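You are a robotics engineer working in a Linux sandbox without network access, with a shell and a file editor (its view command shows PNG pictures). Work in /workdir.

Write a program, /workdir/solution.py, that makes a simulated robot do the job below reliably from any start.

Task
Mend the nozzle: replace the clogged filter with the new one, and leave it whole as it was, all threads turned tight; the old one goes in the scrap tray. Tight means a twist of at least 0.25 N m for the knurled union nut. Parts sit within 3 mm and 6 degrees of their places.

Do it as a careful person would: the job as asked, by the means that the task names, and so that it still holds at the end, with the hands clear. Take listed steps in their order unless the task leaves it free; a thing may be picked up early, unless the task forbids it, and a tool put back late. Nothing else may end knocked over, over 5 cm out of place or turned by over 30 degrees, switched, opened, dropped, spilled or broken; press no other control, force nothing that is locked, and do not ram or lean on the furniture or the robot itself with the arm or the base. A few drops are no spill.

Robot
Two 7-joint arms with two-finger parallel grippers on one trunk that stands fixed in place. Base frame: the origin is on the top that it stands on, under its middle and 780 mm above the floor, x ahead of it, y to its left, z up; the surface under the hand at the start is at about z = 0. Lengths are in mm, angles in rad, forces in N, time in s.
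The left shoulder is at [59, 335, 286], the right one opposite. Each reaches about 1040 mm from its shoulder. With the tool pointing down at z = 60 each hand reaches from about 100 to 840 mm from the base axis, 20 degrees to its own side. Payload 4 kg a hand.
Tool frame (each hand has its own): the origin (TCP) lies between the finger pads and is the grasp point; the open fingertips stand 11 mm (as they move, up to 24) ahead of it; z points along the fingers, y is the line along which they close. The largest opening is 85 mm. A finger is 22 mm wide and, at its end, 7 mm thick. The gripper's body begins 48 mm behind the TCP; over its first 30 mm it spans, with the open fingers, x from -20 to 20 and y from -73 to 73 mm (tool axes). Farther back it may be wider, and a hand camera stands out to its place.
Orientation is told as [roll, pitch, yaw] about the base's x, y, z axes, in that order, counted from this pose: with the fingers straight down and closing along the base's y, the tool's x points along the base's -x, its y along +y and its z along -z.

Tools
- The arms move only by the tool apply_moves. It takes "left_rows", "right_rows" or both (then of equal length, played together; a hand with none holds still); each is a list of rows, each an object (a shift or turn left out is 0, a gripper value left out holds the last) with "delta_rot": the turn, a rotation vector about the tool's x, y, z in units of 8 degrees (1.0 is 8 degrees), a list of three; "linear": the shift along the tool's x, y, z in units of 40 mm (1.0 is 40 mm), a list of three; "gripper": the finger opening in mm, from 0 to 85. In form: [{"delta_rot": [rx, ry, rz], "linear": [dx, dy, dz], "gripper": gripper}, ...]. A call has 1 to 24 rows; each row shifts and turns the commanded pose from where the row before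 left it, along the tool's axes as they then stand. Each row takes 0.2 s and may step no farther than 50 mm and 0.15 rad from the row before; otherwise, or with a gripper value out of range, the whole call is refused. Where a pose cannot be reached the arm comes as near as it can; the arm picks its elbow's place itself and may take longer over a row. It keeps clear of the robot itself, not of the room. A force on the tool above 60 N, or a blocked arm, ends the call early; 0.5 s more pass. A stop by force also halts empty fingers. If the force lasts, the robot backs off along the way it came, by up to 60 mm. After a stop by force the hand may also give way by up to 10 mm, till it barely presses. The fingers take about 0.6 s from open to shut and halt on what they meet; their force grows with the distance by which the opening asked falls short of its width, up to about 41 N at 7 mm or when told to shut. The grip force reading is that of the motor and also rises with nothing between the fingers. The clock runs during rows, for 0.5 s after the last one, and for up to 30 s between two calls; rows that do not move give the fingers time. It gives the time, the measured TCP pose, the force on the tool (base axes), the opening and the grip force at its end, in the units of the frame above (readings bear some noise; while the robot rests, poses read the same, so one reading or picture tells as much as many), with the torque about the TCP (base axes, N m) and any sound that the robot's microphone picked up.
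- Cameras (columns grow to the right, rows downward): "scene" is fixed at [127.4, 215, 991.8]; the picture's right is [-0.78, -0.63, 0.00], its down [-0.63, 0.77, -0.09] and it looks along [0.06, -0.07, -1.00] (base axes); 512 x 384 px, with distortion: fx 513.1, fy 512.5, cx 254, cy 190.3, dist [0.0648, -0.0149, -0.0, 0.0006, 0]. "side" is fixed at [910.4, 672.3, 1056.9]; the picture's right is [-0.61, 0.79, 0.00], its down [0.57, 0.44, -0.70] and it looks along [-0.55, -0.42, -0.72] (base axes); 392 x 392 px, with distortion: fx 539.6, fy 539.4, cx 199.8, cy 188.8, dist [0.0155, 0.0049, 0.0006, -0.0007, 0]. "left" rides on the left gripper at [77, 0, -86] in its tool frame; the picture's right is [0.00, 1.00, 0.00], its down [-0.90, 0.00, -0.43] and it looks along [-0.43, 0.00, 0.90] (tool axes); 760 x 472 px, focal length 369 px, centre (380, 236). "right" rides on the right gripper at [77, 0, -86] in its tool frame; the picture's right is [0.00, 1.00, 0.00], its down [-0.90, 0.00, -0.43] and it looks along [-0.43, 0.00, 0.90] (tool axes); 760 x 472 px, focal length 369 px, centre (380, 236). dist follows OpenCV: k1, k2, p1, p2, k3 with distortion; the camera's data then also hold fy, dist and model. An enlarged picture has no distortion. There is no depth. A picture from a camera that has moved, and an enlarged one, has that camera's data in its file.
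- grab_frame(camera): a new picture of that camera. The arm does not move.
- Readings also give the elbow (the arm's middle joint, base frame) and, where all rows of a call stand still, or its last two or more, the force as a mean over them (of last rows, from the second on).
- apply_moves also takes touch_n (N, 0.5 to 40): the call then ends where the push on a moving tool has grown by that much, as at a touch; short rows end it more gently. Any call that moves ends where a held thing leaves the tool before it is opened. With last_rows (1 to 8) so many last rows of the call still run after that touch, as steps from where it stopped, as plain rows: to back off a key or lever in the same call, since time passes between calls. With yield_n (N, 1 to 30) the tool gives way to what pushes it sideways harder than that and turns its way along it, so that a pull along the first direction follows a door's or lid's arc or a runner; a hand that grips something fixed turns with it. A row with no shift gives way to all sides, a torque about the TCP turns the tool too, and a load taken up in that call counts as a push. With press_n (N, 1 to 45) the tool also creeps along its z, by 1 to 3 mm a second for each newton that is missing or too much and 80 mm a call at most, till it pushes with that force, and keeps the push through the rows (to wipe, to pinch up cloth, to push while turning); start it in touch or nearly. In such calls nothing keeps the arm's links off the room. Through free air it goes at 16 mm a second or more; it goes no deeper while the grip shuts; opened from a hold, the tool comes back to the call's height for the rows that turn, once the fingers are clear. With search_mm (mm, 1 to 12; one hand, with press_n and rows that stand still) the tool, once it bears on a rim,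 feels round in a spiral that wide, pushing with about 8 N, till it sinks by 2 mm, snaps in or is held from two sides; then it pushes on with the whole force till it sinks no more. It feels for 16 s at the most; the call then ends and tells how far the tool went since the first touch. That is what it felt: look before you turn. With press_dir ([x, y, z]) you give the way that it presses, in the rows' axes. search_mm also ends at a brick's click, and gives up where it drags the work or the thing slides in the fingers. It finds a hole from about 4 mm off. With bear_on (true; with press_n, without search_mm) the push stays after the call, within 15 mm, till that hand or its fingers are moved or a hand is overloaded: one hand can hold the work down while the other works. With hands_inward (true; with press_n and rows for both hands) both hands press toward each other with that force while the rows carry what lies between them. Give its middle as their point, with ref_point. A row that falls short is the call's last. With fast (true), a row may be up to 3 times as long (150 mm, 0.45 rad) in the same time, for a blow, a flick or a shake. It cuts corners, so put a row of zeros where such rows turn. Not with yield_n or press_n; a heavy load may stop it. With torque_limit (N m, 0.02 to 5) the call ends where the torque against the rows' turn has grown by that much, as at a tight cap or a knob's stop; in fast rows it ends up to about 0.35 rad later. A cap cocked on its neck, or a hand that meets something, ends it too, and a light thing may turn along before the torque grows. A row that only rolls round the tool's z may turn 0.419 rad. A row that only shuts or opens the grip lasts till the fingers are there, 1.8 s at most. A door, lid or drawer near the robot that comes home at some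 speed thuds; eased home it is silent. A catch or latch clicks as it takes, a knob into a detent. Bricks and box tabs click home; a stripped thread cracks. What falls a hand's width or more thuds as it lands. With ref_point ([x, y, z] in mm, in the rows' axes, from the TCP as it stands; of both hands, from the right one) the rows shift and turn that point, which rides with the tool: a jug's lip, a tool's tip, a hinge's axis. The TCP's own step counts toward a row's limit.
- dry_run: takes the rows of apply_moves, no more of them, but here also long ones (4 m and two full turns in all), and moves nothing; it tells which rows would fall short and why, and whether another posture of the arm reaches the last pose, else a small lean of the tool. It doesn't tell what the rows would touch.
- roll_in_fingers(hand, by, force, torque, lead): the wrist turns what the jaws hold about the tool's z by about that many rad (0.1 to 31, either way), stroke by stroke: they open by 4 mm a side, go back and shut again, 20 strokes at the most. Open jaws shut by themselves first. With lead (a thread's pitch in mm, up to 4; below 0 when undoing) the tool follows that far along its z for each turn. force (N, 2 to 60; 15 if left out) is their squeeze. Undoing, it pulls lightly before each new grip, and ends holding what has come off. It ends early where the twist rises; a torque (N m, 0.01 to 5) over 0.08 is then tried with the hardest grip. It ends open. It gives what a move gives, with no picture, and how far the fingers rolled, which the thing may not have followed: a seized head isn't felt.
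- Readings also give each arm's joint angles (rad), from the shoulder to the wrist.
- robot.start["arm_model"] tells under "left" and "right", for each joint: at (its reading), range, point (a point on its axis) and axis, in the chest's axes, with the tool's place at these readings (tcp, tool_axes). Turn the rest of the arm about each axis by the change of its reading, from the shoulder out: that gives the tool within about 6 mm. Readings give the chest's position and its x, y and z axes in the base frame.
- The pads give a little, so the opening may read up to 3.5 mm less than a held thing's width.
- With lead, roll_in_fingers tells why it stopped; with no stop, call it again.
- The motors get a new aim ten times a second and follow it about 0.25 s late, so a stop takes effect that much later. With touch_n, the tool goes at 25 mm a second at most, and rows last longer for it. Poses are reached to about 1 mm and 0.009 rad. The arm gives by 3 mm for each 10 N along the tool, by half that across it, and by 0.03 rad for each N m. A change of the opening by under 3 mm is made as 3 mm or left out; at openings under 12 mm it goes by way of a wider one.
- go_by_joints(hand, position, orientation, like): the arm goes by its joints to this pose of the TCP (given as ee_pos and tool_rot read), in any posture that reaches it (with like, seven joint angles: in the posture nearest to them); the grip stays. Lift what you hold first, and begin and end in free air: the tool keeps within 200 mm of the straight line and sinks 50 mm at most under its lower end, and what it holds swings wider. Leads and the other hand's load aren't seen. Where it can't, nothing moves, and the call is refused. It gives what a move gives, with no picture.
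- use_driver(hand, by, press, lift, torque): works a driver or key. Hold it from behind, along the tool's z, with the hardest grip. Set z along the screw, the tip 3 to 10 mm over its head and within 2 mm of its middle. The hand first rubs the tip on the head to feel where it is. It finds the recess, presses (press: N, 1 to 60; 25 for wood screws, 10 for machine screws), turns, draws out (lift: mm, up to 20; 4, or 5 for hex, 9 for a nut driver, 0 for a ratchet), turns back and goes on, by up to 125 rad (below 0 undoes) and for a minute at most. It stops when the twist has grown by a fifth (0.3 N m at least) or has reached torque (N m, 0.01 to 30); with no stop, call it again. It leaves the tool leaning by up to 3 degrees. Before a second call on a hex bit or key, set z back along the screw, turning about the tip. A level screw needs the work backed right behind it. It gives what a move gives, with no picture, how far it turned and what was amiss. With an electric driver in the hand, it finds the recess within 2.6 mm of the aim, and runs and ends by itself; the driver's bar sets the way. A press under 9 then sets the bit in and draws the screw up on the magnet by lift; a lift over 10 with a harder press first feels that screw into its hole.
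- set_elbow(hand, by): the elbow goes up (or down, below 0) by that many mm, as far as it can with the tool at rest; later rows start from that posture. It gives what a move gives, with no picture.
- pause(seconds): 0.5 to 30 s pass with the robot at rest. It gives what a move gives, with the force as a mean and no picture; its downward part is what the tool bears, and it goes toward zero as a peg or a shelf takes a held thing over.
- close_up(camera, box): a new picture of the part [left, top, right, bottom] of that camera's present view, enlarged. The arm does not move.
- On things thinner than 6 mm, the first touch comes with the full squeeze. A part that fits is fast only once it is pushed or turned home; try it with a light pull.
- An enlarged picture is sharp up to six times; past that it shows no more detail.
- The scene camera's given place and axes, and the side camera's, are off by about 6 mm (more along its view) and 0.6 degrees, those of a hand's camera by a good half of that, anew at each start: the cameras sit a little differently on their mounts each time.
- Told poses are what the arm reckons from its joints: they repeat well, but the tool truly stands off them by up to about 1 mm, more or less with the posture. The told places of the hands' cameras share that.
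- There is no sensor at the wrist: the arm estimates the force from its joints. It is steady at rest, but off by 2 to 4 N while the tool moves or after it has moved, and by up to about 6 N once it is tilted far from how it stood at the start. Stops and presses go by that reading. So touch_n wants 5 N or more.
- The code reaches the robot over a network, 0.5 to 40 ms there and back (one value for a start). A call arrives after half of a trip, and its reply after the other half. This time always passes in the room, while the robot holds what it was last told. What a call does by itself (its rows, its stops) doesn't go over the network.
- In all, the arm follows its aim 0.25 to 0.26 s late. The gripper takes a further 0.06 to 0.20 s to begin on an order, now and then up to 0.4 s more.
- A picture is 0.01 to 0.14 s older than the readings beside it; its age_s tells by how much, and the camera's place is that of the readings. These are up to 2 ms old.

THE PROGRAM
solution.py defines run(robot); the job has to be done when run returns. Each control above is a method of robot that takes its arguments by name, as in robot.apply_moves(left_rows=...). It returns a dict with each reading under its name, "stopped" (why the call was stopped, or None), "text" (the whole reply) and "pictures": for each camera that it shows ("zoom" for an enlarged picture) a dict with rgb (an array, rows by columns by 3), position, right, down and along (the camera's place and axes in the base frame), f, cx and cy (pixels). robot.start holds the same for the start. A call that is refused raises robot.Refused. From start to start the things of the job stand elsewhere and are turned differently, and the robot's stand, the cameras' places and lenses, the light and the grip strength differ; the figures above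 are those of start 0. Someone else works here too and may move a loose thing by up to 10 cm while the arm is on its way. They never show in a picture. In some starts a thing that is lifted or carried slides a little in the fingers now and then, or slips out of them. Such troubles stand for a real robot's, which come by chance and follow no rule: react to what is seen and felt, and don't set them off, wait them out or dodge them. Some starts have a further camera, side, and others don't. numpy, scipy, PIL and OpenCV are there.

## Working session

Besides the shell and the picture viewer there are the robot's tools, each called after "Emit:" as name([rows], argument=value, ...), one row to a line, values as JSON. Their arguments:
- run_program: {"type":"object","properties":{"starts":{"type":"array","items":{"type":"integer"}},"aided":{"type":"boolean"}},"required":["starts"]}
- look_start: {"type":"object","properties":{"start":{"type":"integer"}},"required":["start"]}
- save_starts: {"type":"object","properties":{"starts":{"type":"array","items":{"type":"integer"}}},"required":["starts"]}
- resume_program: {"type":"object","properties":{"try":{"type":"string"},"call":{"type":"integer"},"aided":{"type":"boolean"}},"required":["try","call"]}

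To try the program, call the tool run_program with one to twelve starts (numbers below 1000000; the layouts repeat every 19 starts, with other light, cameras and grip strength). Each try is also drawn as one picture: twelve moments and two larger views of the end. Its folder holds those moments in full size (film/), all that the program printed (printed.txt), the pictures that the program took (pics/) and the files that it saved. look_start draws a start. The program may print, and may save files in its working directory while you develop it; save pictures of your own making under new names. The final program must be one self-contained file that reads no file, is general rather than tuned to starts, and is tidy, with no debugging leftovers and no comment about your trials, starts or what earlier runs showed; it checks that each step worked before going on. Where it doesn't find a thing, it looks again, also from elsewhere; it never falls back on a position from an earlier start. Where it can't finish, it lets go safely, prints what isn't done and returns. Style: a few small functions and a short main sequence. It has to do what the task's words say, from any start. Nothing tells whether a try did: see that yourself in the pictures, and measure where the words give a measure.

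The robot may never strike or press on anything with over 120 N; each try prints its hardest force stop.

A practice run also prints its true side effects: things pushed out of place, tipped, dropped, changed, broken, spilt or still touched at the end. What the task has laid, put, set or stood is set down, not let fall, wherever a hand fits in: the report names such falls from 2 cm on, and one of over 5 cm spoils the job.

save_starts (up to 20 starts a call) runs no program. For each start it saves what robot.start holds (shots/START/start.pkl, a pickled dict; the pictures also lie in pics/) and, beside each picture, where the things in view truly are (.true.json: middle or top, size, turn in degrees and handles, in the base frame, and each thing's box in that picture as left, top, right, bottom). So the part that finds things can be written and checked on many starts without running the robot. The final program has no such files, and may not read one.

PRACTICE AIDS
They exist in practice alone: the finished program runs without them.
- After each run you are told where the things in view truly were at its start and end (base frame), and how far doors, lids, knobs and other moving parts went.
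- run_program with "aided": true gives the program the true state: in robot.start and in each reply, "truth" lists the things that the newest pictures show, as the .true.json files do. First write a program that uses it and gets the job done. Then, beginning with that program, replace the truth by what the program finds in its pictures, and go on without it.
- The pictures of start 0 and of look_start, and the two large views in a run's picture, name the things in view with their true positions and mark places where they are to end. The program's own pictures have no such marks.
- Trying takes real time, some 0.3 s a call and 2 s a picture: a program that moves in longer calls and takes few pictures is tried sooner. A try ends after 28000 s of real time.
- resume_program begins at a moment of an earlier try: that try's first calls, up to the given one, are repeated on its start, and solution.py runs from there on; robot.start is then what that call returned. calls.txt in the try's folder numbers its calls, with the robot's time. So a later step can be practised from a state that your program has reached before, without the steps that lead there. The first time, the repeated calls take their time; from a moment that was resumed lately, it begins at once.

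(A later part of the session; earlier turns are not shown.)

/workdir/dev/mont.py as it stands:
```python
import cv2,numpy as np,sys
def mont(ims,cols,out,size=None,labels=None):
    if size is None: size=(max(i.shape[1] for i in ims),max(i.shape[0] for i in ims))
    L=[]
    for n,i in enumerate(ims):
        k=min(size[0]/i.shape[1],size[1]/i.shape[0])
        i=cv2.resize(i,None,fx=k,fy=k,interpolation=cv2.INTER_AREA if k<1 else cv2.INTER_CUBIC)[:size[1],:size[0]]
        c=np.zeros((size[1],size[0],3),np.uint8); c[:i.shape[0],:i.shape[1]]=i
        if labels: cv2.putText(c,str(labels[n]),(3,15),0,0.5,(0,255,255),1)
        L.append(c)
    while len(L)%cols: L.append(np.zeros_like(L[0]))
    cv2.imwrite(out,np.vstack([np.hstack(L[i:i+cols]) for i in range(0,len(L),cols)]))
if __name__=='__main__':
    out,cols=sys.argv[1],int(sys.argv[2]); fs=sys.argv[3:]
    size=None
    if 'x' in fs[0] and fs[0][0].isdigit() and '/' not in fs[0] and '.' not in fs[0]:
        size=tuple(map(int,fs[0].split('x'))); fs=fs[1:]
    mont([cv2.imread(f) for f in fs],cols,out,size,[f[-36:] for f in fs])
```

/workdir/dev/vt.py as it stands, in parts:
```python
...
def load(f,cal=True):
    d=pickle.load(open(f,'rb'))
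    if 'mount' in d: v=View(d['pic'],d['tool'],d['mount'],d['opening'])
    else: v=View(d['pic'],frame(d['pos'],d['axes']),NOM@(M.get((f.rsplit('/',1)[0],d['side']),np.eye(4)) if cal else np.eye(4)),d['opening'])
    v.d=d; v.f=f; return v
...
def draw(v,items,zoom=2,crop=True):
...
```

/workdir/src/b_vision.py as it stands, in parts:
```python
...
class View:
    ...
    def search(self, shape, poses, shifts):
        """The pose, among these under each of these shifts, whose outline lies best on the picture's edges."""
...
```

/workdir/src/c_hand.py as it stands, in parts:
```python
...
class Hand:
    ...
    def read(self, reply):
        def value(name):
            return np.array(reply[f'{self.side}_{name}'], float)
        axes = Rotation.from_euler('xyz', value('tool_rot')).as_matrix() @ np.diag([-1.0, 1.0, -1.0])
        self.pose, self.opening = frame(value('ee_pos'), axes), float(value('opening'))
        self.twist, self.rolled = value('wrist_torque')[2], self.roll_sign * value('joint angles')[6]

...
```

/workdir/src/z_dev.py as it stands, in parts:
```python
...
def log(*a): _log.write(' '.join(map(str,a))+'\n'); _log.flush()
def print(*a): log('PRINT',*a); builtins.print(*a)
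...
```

Emit:
run_program(starts=[0,8,11,15], aided=true)

```text
start 0: the program ran to its end; ended at 304 s after 190 calls; force stops 0; side effects: none; picture: runs/011_start0/film.png
truly, at the start (base frame, mm): nozzle holder middle [198.0, 192.0, 32.0], turned -137.0 degrees; new filter middle [218.0, 335.0, 27.0], turned -78.0 degrees; nozzle tip middle [198.0, 192.0, 93.0], turned -137.0 degrees; knurled union nut middle [198.0, 192.0, 65.0], turned -137.0 degrees; scrap tray top [355.0, 282.0, 4.0], turned -149.0 degrees; first left bristle tips middle [483.0, -31.0, 148.0], slid to -0.0 (shut 0.0, open 28.0); first near bristle tips middle [464.0, -56.0, 147.0], slid to -0.0 (shut 0.0, open 28.0); second left bristle tips middle [517.0, -35.0, 148.0], slid to -0.0 (shut 0.0, open 28.0); second near bristle tips middle [464.0, -88.0, 147.0], slid to -0.0 (shut 0.0, open 28.0); first left bristle tuft middle [483.0, -31.0, 116.0], turned to 0.0 degrees (shut 0.0, open 50.0); first near bristle tuft middle [464.0, -56.0, 115.0], turned to 0.0 degrees (shut 0.0, open 50.0); far nipper jaw middle [517.0, -82.0, 171.0], turned to 7.0 degrees (shut 0.0, open 7.0); second left bristle tuft middle [517.0, -35.0, 116.0], turned to 0.0 degrees (shut 0.0, open 50.0); second near bristle tuft middle [464.0, -88.0, 115.0], turned to -0.0 degrees (shut 0.0, open 50.0); first far bristle tips middle [546.0, -50.0, 148.0], slid to -0.0 (shut 0.0, open 28.0); second far bristle tips middle [552.0, -81.0, 148.0], slid to -0.0 (shut 0.0, open 28.0)
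truly, at the end (base frame, mm): nozzle holder middle [197.0, 192.0, 32.0], turned -139.0 degrees; new filter middle [197.0, 191.0, 71.0], turned -81.0 degrees; nozzle tip middle [198.0, 191.0, 93.0], turned -109.0 degrees; knurled union nut middle [197.0, 192.0, 65.0], turned 134.0 degrees; clogged filter middle [357.0, 282.0, 27.0], turned -136.0 degrees; scrap tray top [355.0, 282.0, 4.0], turned -149.0 degrees; air hose middle [439.0, -383.0, 82.0]; finished component middle [401.0, -357.0, 27.0], turned -90.0 degrees; finished component middle [444.0, -357.0, 27.0], turned -91.0 degrees; finished component middle [401.0, -324.0, 27.0], turned -91.0 degrees; finished component middle [358.0, -291.0, 27.0], turned -88.0 degrees; finished component middle [444.0, -291.0, 27.0], turned -88.0 degrees; reject bin middle [360.0, 590.0, 30.0], turned -90.0 degrees; upper front blister tray middle [336.0, -291.0, 26.0], turned -90.0 degrees; finished component middle [401.0, -258.0, 27.0], turned -89.0 degrees; air hose middle [537.0, -412.0, 34.0]
truly, parts that move: first left bristle tips slides from 0 (shut) to 28 (open) mm: -0 at the start, -0 to -0 on the way, -0 at the end; first near bristle tips slides from 0 (shut) to 28 (open) mm: -0 at the start, -0 to -0 on the way, -0 at the end; second left bristle tips slides from 0 (shut) to 28 (open) mm: -0 at the start, -0 to -0 on the way, -0 at the end; second near bristle tips slides from 0 (shut) to 28 (open) mm: -0 at the start, -0 to -0 on the way, -0 at the end; first left bristle tuft turns from 0 (shut) to 50 (open) degrees: 0 at the start, 0 to 0 on the way, 0 at the end; first near bristle tuft turns from 0 (shut) to 50 (open) degrees: 0 at the start, 0 to 0 on the way, 0 at the end; far nipper jaw turns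 from 0 (shut) to 7 (open) degrees: 7 at the start, 7 to 7 on the way, 7 at the end; second left bristle tuft turns from 0 (shut) to 50 (open) degrees: 0 at the start, 0 to 0 on the way, 0 at the end
The nozzle is mended.

start 8: the program ran to its end; ended at 350 s after 238 calls; force stops 0; side effects: none; picture: runs/011_start8/film.png
truly, at the start (base frame, mm): nozzle holder middle [137.0, -31.0, 32.0], turned -115.0 degrees; new filter middle [182.0, 131.0, 27.0], turned -101.0 degrees; nozzle tip middle [137.0, -31.0, 93.0], turned -115.0 degrees; knurled union nut middle [137.0, -31.0, 65.0], turned -115.0 degrees; scrap tray top [302.0, 158.0, 4.0], turned 143.0 degrees; first left bristle tips middle [433.0, -181.0, 148.0], slid to -0.0 (shut 0.0, open 28.0); near nipper jaw middle [457.0, -232.0, 171.0], turned to 7.0 degrees (shut 0.0, open 7.0); far nipper jaw middle [467.0, -232.0, 171.0], turned to 7.0 degrees (shut 0.0, open 7.0); second left bristle tips middle [467.0, -185.0, 148.0], slid to -0.0 (shut 0.0, open 28.0); first near bristle tips middle [414.0, -206.0, 147.0], slid to -0.0 (shut 0.0, open 28.0); first far bristle tips middle [496.0, -200.0, 148.0], slid to -0.0 (shut 0.0, open 28.0); second near bristle tips middle [414.0, -238.0, 147.0], slid to -0.0 (shut 0.0, open 28.0); first left bristle tuft middle [433.0, -181.0, 116.0], turned to 0.0 degrees (shut 0.0, open 50.0); second far bristle tips middle [502.0, -231.0, 148.0], slid to -0.0 (shut 0.0, open 28.0); second left bristle tuft middle [467.0, -185.0, 116.0], turned to 0.0 degrees (shut 0.0, open 50.0); first near bristle tuft middle [414.0, -206.0, 115.0], turned to 0.0 degrees (shut 0.0, open 50.0)
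truly, at the end (base frame, mm): nozzle holder middle [137.0, -31.0, 32.0], turned -115.0 degrees; new filter middle [137.0, -32.0, 71.0], turned -56.0 degrees; nozzle tip middle [138.0, -32.0, 93.0], turned -74.0 degrees; knurled union nut middle [137.0, -31.0, 65.0], turned 148.0 degrees; clogged filter middle [302.0, 159.0, 27.0], turned -74.0 degrees; scrap tray top [302.0, 158.0, 4.0], turned 143.0 degrees; near nipper jaw middle [457.0, -232.0, 171.0], turned to 7.0 degrees (shut 0.0, open 7.0); second near bristle tips middle [414.0, -238.0, 147.0], slid to -0.0 (shut 0.0, open 28.0); first near bristle tips middle [414.0, -206.0, 147.0], slid to -0.0 (shut 0.0, open 28.0); second near bristle tuft middle [414.0, -238.0, 115.0], turned to -0.0 degrees (shut 0.0, open 50.0); first left bristle tips middle [433.0, -181.0, 148.0], slid to -0.0 (shut 0.0, open 28.0); first near bristle tuft middle [414.0, -206.0, 115.0], turned to 0.0 degrees (shut 0.0, open 50.0); first far bristle tips middle [496.0, -200.0, 148.0], slid to -0.0 (shut 0.0, open 28.0); second left bristle tips middle [467.0, -185.0, 148.0], slid to -0.0 (shut 0.0, open 28.0); air hose middle [389.0, -533.0, 82.0]; finished component middle [394.0, -375.0, 27.0], turned -90.0 degrees
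truly, parts that move: first left bristle tips slides from 0 (shut) to 28 (open) mm: -0 at the start, -0 to -0 on the way, -0 at the end; near nipper jaw turns from 0 (shut) to 7 (open) degrees: 7 at the start, 7 to 7 on the way, 7 at the end; far nipper jaw turns from 0 (shut) to 7 (open) degrees: 7 at the start, 7 to 7 on the way, 7 at the end; second left bristle tips slides from 0 (shut) to 28 (open) mm: -0 at the start, -0 to -0 on the way, -0 at the end; first near bristle tips slides from 0 (shut) to 28 (open) mm: -0 at the start, -0 to -0 on the way, -0 at the end; first far bristle tips slides from 0 (shut) to 28 (open) mm: -0 at the start, -0 to -0 on the way, -0 at the end; second near bristle tips slides from 0 (shut) to 28 (open) mm: -0 at the start, -0 to -0 on the way, -0 at the end; first left bristle tuft turns from 0 (shut) to 50 (open) degrees: 0 at the start, 0 to 0 on the way, 0 at the end
The filter stand was not where it had been; trying again.
The nozzle tip slipped out of the fingers; trying again.
The nozzle tip slipped out of the fingers; trying again.
The nozzle is mended.

start 11: the program ran to its end; ended at 323 s after 197 calls; force stops 0; side effects: none; picture: runs/011_start11/film.png
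truly, at the start (base frame, mm): nozzle holder middle [308.0, 1.0, 32.0], turned -115.0 degrees; new filter middle [209.0, 185.0, 27.0], turned -67.0 degrees; nozzle tip middle [308.0, 1.0, 93.0], turned -115.0 degrees; knurled union nut middle [308.0, 1.0, 65.0], turned -115.0 degrees; scrap tray top [317.0, 166.0, 4.0], turned -95.0 degrees; first left bristle tips middle [433.0, -181.0, 148.0], slid to -0.0 (shut 0.0, open 28.0); second left bristle tips middle [467.0, -185.0, 148.0], slid to -0.0 (shut 0.0, open 28.0); first far bristle tips middle [496.0, -200.0, 148.0], slid to -0.0 (shut 0.0, open 28.0); near nipper jaw middle [457.0, -232.0, 171.0], turned to 7.0 degrees (shut 0.0, open 7.0); first near bristle tips middle [414.0, -206.0, 147.0], slid to -0.0 (shut 0.0, open 28.0); far nipper jaw middle [467.0, -232.0, 171.0], turned to 7.0 degrees (shut 0.0, open 7.0); first left bristle tuft middle [433.0, -181.0, 116.0], turned to 0.0 degrees (shut 0.0, open 50.0); second left bristle tuft middle [467.0, -185.0, 116.0], turned to 0.0 degrees (shut 0.0, open 50.0); second far bristle tips middle [502.0, -231.0, 148.0], slid to -0.0 (shut 0.0, open 28.0); first far bristle tuft middle [496.0, -200.0, 115.0], turned to -0.0 degrees (shut 0.0, open 50.0); second near bristle tips middle [414.0, -238.0, 147.0], slid to -0.0 (shut 0.0, open 28.0)
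truly, at the end (base frame, mm): nozzle holder middle [308.0, 1.0, 32.0], turned -115.0 degrees; new filter middle [308.0, 0.0, 71.0], turned -96.0 degrees; nozzle tip middle [308.0, 1.0, 93.0], turned -115.0 degrees; knurled union nut middle [308.0, 1.0, 65.0], turned 160.0 degrees; clogged filter middle [319.0, 168.0, 27.0], turned -85.0 degrees; scrap tray top [317.0, 166.0, 4.0], turned -95.0 degrees; near nipper jaw middle [457.0, -232.0, 171.0], turned to 7.0 degrees (shut 0.0, open 7.0); far nipper jaw middle [467.0, -232.0, 171.0], turned to 7.0 degrees (shut 0.0, open 7.0); second near bristle tips middle [414.0, -238.0, 147.0], slid to -0.0 (shut 0.0, open 28.0); first near bristle tips middle [414.0, -206.0, 147.0], slid to -0.0 (shut 0.0, open 28.0); second near bristle tuft middle [414.0, -238.0, 115.0], turned to -0.0 degrees (shut 0.0, open 50.0); second far bristle tips middle [502.0, -231.0, 148.0], slid to -0.0 (shut 0.0, open 28.0); first left bristle tips middle [433.0, -181.0, 148.0], slid to -0.0 (shut 0.0, open 28.0); first near bristle tuft middle [414.0, -206.0, 115.0], turned to 0.0 degrees (shut 0.0, open 50.0); first far bristle tips middle [496.0, -200.0, 148.0], slid to -0.0 (shut 0.0, open 28.0); second left bristle tips middle [467.0, -185.0, 148.0], slid to -0.0 (shut 0.0, open 28.0)
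truly, parts that move: first left bristle tips slides from 0 (shut) to 28 (open) mm: -0 at the start, -0 to -0 on the way, -0 at the end; second left bristle tips slides from 0 (shut) to 28 (open) mm: -0 at the start, -0 to -0 on the way, -0 at the end; first far bristle tips slides from 0 (shut) to 28 (open) mm: -0 at the start, -0 to -0 on the way, -0 at the end; near nipper jaw turns from 0 (shut) to 7 (open) degrees: 7 at the start, 7 to 7 on the way, 7 at the end; first near bristle tips slides from 0 (shut) to 28 (open) mm: -0 at the start, -0 to -0 on the way, -0 at the end; far nipper jaw turns from 0 (shut) to 7 (open) degrees: 7 at the start, 7 to 7 on the way, 7 at the end; first left bristle tuft turns from 0 (shut) to 50 (open) degrees: 0 at the start, 0 to 0 on the way, 0 at the end; second left bristle tuft turns from 0 (shut) to 50 (open) degrees: 0 at the start, 0 to 0 on the way, 0 at the end
The scrap tray was not where it had been; trying again.
The nozzle is mended.

start 15: the program ran to its end; ended at 372 s after 241 calls; force stops 0; side effects: none; picture: runs/011_start15/film.png
truly, at the start (base frame, mm): nozzle holder middle [236.0, 326.0, 32.0], turned -58.0 degrees; new filter middle [172.0, 546.0, 27.0], turned -75.0 degrees; nozzle tip middle [236.0, 326.0, 93.0], turned -58.0 degrees; knurled union nut middle [236.0, 326.0, 65.0], turned -58.0 degrees; scrap tray top [300.0, 488.0, 4.0], turned 160.0 degrees; near nipper jaw middle [457.0, 118.0, 171.0], turned to 7.0 degrees (shut 0.0, open 7.0); far nipper jaw middle [467.0, 118.0, 171.0], turned to 7.0 degrees (shut 0.0, open 7.0); second near bristle tips middle [414.0, 112.0, 147.0], slid to -0.0 (shut 0.0, open 28.0); second far bristle tips middle [502.0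, 119.0, 148.0], slid to -0.0 (shut 0.0, open 28.0); first near bristle tips middle [414.0, 144.0, 147.0], slid to -0.0 (shut 0.0, open 28.0); first far bristle tips middle [496.0, 150.0, 148.0], slid to -0.0 (shut 0.0, open 28.0); second left bristle tips middle [467.0, 165.0, 148.0], slid to -0.0 (shut 0.0, open 28.0); first left bristle tips middle [433.0, 169.0, 148.0], slid to -0.0 (shut 0.0, open 28.0); second near bristle tuft middle [414.0, 112.0, 115.0], turned to -0.0 degrees (shut 0.0, open 50.0); second far bristle tuft middle [502.0, 119.0, 115.0], turned to -0.0 degrees (shut 0.0, open 50.0); first near bristle tuft middle [414.0, 144.0, 115.0], turned to 0.0 degrees (shut 0.0, open 50.0)
truly, at the end (base frame, mm): nozzle holder middle [236.0, 326.0, 32.0], turned -58.0 degrees; new filter middle [235.0, 325.0, 71.0], turned -148.0 degrees; nozzle tip middle [236.0, 325.0, 93.0], turned -119.0 degrees; knurled union nut middle [236.0, 326.0, 65.0], turned 166.0 degrees; clogged filter middle [302.0, 489.0, 27.0], turned -13.0 degrees; scrap tray top [300.0, 488.0, 4.0], turned 160.0 degrees; pressure knob middle [300.0, -480.0, 112.0], turned to 200.0 degrees (shut 0.0, open 280.0); good bin middle [310.0, 660.0, 30.0], turned -88.0 degrees; air hose middle [389.0, -183.0, 82.0]; orange tray middle [300.0, 488.0, 14.0], turned 160.0 degrees; air valve middle [300.0, -603.0, 100.0], turned to 90.0 degrees (shut 0.0, open 90.0); filter stand middle [172.0, 546.0, 7.0], turned -75.0 degrees; terminal block middle [424.0, -264.0, 7.0], turned -72.0 degrees; terminal block middle [406.0, -244.0, 7.0], turned -82.0 degrees; air hose middle [487.0, -212.0, 34.0]; reject bin middle [310.0, 790.0, 30.0], turned -90.0 degrees
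truly, parts that move: near nipper jaw turns from 0 (shut) to 7 (open) degrees: 7 at the start, 7 to 7 on the way, 7 at the end; far nipper jaw turns from 0 (shut) to 7 (open) degrees: 7 at the start, 7 to 7 on the way, 7 at the end; second near bristle tips slides from 0 (shut) to 28 (open) mm: -0 at the start, -0 to -0 on the way, -0 at the end; second far bristle tips slides from 0 (shut) to 28 (open) mm: -0 at the start, -0 to -0 on the way, -0 at the end; first near bristle tips slides from 0 (shut) to 28 (open) mm: -0 at the start, -0 to -0 on the way, -0 at the end; first far bristle tips slides from 0 (shut) to 28 (open) mm: -0 at the start, -0 to -0 on the way, -0 at the end; second left bristle tips slides from 0 (shut) to 28 (open) mm: -0 at the start, -0 to -0 on the way, -0 at the end; first left bristle tips slides from 0 (shut) to 28 (open) mm: -0 at the start, -0 to -0 on the way, -0 at the end
The nozzle holder needs another grasp; trying again.
The nozzle holder needs another grasp; trying again.
The nozzle is mended.
```

```bash
cd /workdir && cat > dev/summ.py <<'E'
import sys,glob,re,collections
for d in sorted(sum([glob.glob('/workdir/runs/'+a+'*') for a in sys.argv[1:]],[])):
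    L=open(d+'/log.txt').read().split('\n'); sh=collections.defaultdict(list); pr=[]; ex=[]; odd=collections.Counter()
    for i,l in enumerate(L):
        m=re.match(r'  FIT (\w+) n(\d+) share ([\d.]+)',l)
        if m: sh[m[1]].append(float(m[3]))
        if l.startswith('PRINT'): pr.append(l[6:].replace('; trying again.','').replace('The ',''))
        if 'MOUNT' in l: ex.append('res'+l.split('res')[1])
        if l.startswith('<< turn_nut'): ex.append(l[12]+' '+l.split('rise')[1].strip())
        m=re.search(r"\['(.*)'\]",l)
        if m and l.startswith('  t') and not re.search('push on the tool|touch|torque grew|held thing left',m[1]): odd[re.sub(r'\d+','',m[1])[:70]]+=1
    T=[l for l in L if l.startswith('  t')]; k=[i for i,l in enumerate(T) if 'torque grew' in l]
    tz=[[float(re.search(r'Tz(\S+)',l)[1]) for l in T[i:i+5] if float(re.search(r' o(\S+)',l)[1])<50] for i in k]
    print(d.split('/')[-1],T[-1].split()[0],' '.join(f'{k[:7]}:{min(v):.2f}' for k,v in sh.items()),ex,'Tz',tz,dict(odd) or '')
    if pr!=['nozzle is mended.']: print('     ',pr)
E
python3 dev/summ.py 011; grep -n -B14 'PRINT The nozzle tip slipped' runs/011_start8/log.txt | cut -c1-250 | sed 's/q3.*q7 [-0-9.]*//'; grep -n -B22 -m1 'PRINT The nozzle holder needs' runs/011_start15/log.txt | cut -c1-200 | head -n 8
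```

```text
011_start0 t303.5 sight:0.65 measure:0.57 shows_s:0.64 fit_hel:0.67 ['res 0.24', 'r 7.30', 'r -0.63'] Tz [[-0.22, 0.4, 0.37, 0.55]] {'stopped in row  (right hand): the force on the tool changed by as much': 3}
011_start11 t323.4 sight:0.19 measure:0.61 shows_s:0.70 fit_hel:0.68 ['res 0.57', 'l 7.28', 'res 0.81', 'r -0.37'] Tz [[-0.03, 0.85]] {'stopped in row  (left hand): the force on the tool changed by as much ': 2, 'stopped in row  (right hand): the force on the tool changed by as much': 2}
      ['scrap tray was not where it had been', 'nozzle is mended.']
011_start15 t371.8 sight:0.66 measure:0.55 shows_s:0.57 fit_hel:0.68 ['res 0.46', 'r 7.60', 'res 0.42', 'r -0.73'] Tz [[0.07, 0.4]] {'stopped in row  (right hand): the force on the tool changed by as much': 2, 'stopped in row  (left hand): the force on the tool changed by as much ': 4}
      ['nozzle holder needs another grasp', 'nozzle holder needs another grasp', 'nozzle is mended.']
011_start8 t349.8 sight:0.41 measure:0.54 shows_s:0.68 fit_hel:0.31 ['res 0.46', 'l 8.17', 'l 0.16'] Tz [[-0.46, 0.41]] {'stopped in row  (left hand): the force on the tool changed by as much ': 4}
      ['filter stand was not where it had been', 'nozzle tip slipped out of the fingers', 'nozzle tip slipped out of the fingers', 'nozzle is mended.']
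195-  PIC v26_sight.pkl
196-  FIT sight n3 share 0.76 at [ 221.62 -112.35   -0.14] yaw -27.5 tilt 0.1 moved [ 0.04 -0.02 -0.14]
197-  FIT shows_seated n1 share 0.73 at [ 221.53 -112.3    -0.15] yaw -27.5 tilt 0.1 moved [-0.09  0.05 -0.  ]
198-  t199.5 l p[ 221.6 -112.3   84.3] h0.26 l0.000 o45.6 F[0.3, -0.6, 3.6] Tz-0.13   
199-  t202.3 l p[ 222.2 -113.    46.6] h0.26 l0.000 o45.6 F[2.0, -0.5, 1.6] Tz-0.14   
200-  t203.5 l p[ 222.1 -113.    47.3] h0.26 l0.002 o23.5 F[0.7, -0.3, 1.1] Tz-0.14   tip [222, -114, 29] y-57 t0
201-  t204.6 l p[ 222.3 -112.6   59.7] h0.26 l0.000 o23.5 F[-1.3, -0.6, -3.4] Tz-0.19   tip [222, -113, 41] y-57 t0; nut [222, -113, 13] y-176 t0
202-  t205.5 l p[ 222.3 -113.5   71.9] h0.26 l0.002 o14.5 F[-0.4, -1.6, 2.8] Tz-0.14   tip [222, -114, 29] y-61 t0; nut [222, -114, 11] y178 t0
203->> check_held [] 
204-  PIC v27_check_held.pkl
205-  FIT fit_held n3 share 0.31 at [ 221.11 -112.9    25.33] yaw -0.0 tilt 0.8 moved [-0.71 -0.05  0.73]
206-  FIT fit_held n3 share 0.55 at [ 223.81 -112.57   16.01] yaw -0.0 tilt 1.4 moved [ 0.05 -0.22  0.41]
207-  t206.7 l p[ 222.4 -114.3   78. ] h0.26 l0.005 o7.1 F[-1.2, 2.0, 12.8] Tz-0.12   tip [223, -115, 29] y-60 t0; nut [223, -115, 11] y179 t0
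208-  t207.9 l p[ 221.9 -112.9   90.9] h0.26 l0.004 o69.9 F[-0.5, -0.4, 0.8] Tz-0.09   
209:PRINT The nozzle tip slipped out of the fingers; trying again.
--
220-  t216.7 l p[ 223.1 -115.3   70.9] h0.26 l0.002 o23.1 F[0.9, -0.8, -2.8] Tz-0.17   tip [223, -116, 53] y-60 t0; nut [223, -115, 25] y179 t0
221->> check_held [] 
222-  PIC v29_check_held.pkl
223-  FIT fit_held n3 share 0.70 at [ 222.43 -114.93   23.57] yaw 0.0 tilt 0.4 moved [-0.66 -0.24 -0.63]
224-  FIT fit_held n3 share 0.69 at [ 222.28 -114.97   23.2 ] yaw -0.0 tilt 0.4 moved [ 0.16 -0.02  0.  ]
225-  t217.9 l p[ 223.  -115.1   70.7] h0.26 l0.003 o23.1 F[0.9, -0.9, -2.7] Tz-0.17   
226->> place ['nozzle holder'] 
227-  t219.6 l p[175.6 -67.9 166.9] h0.11 l0.009 o0.0 F[2.4, -0.7, 1.4] Tz-0.17  ['heard: thud', 'stopped in row 7 (left hand): the held thing left the tool; the commanded pose is now the measured one'] tip [218, -112, 29] y-59 t0;
228->> check_held [] 
229-  PIC v30_check_held.pkl
230-  FIT fit_held n3 share 0.34 at [175.18 -67.49 120.12] yaw -8.5 tilt 0.1 moved [-0.09  0.34  0.55]
231-  FIT fit_held n3 share 0.36 at [175.64 -68.27 106.01] yaw -9.8 tilt 21.3 moved [-1.59 -0.56 -2.92]
232-  t220.8 l p[175.8 -68.2 167.1] h0.11 l0.009 o0.0 F[1.9, -1.6, 1.8] Tz-0.12   
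233-  t222.1 l p[175.6 -68.  187. ] h0.11 l0.011 o69.9 F[0.0, -0.9, 1.0] Tz-0.03   
234:PRINT The nozzle tip slipped out of the fingers; trying again.
168-  PIC v23_check_held.pkl
169-  FIT fit_held n1 share 0.88 at [171.99 546.53  28.34] yaw -0.1 tilt 0.2 moved [-0.39 -0.22  0.15]
170-  FIT fit_held n1 share 0.89 at [171.9  546.2   28.06] yaw -0.1 tilt 0.2 moved [-0.18  0.57  0.67]
171-  t192.1 l p[172.6 548.5  73.9] h1.31 l0.176 o15.6 F[-0.2, 1.0, -2.5] Tz-0.14 q3 0.016 q7 -0.105  
172->> place ['nozzle holder'] 
173->> place ['filter stand'] 
174-  t193.6 l p[172.8 548.8  73.1] h1.31 l0.178 o15.6 F[-1.4, 0.7, -0.6] Tz0.0 q3 0.028 q7 -0.094  new [172, 546, 50] y-75 t0
175->> check_held [] 
```

```bash
cd /workdir && cat > dev/show.py <<'E'
exec(open('/workdir/dev/vt.py').read())
cols,size=int(sys.argv[1]),tuple(map(int,sys.argv[2].split('x'))); ims=[]; lab=[]
for f in sys.argv[3:]:
    v=load(f); items=[]
    for sh,p,s in v.d['fits']:
        S=[]
        for n,d in sh: o=object.__new__(globals()[n]); o.__dict__.update(d); S.append(o)
        items.append((S,p))
    ims.append(draw(v,items,crop=False)); lab.append(f.split('runs/')[-1][:-4]+' '+' '.join('%.2f'%x[2] for x in v.d['fits']))
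mont(ims,cols,'/tmp/a.png',size,lab)
E
grep -B1 -E 'FIT sight n[0-9]+ share 0\.[0-5]' runs/011*/log.txt | cut -c1-150; python3 dev/show.py 3 600x373 $(grep -B1 -E 'FIT sight n[0-9]+ share 0\.[0-5]' runs/011*/log.txt | grep PIC | sed 's/log.txt-  PIC //') runs/011*/v*overlook.pkl
```

```text
runs/011_start11/log.txt-  PIC v01_sight.pkl
runs/011_start11/log.txt:  FIT sight n13 share 0.19 at [417.64   7.42  -0.65] yaw 76.2 tilt 0.1 moved [-0.36 -0.58 -0.65]
--
runs/011_start8/log.txt-  PIC v01_sight.pkl
runs/011_start8/log.txt:  FIT sight n13 share 0.41 at [437.76  -8.14  -5.21] yaw 90.4 tilt 0.5 moved [-0.24 -4.14 -5.21]
```

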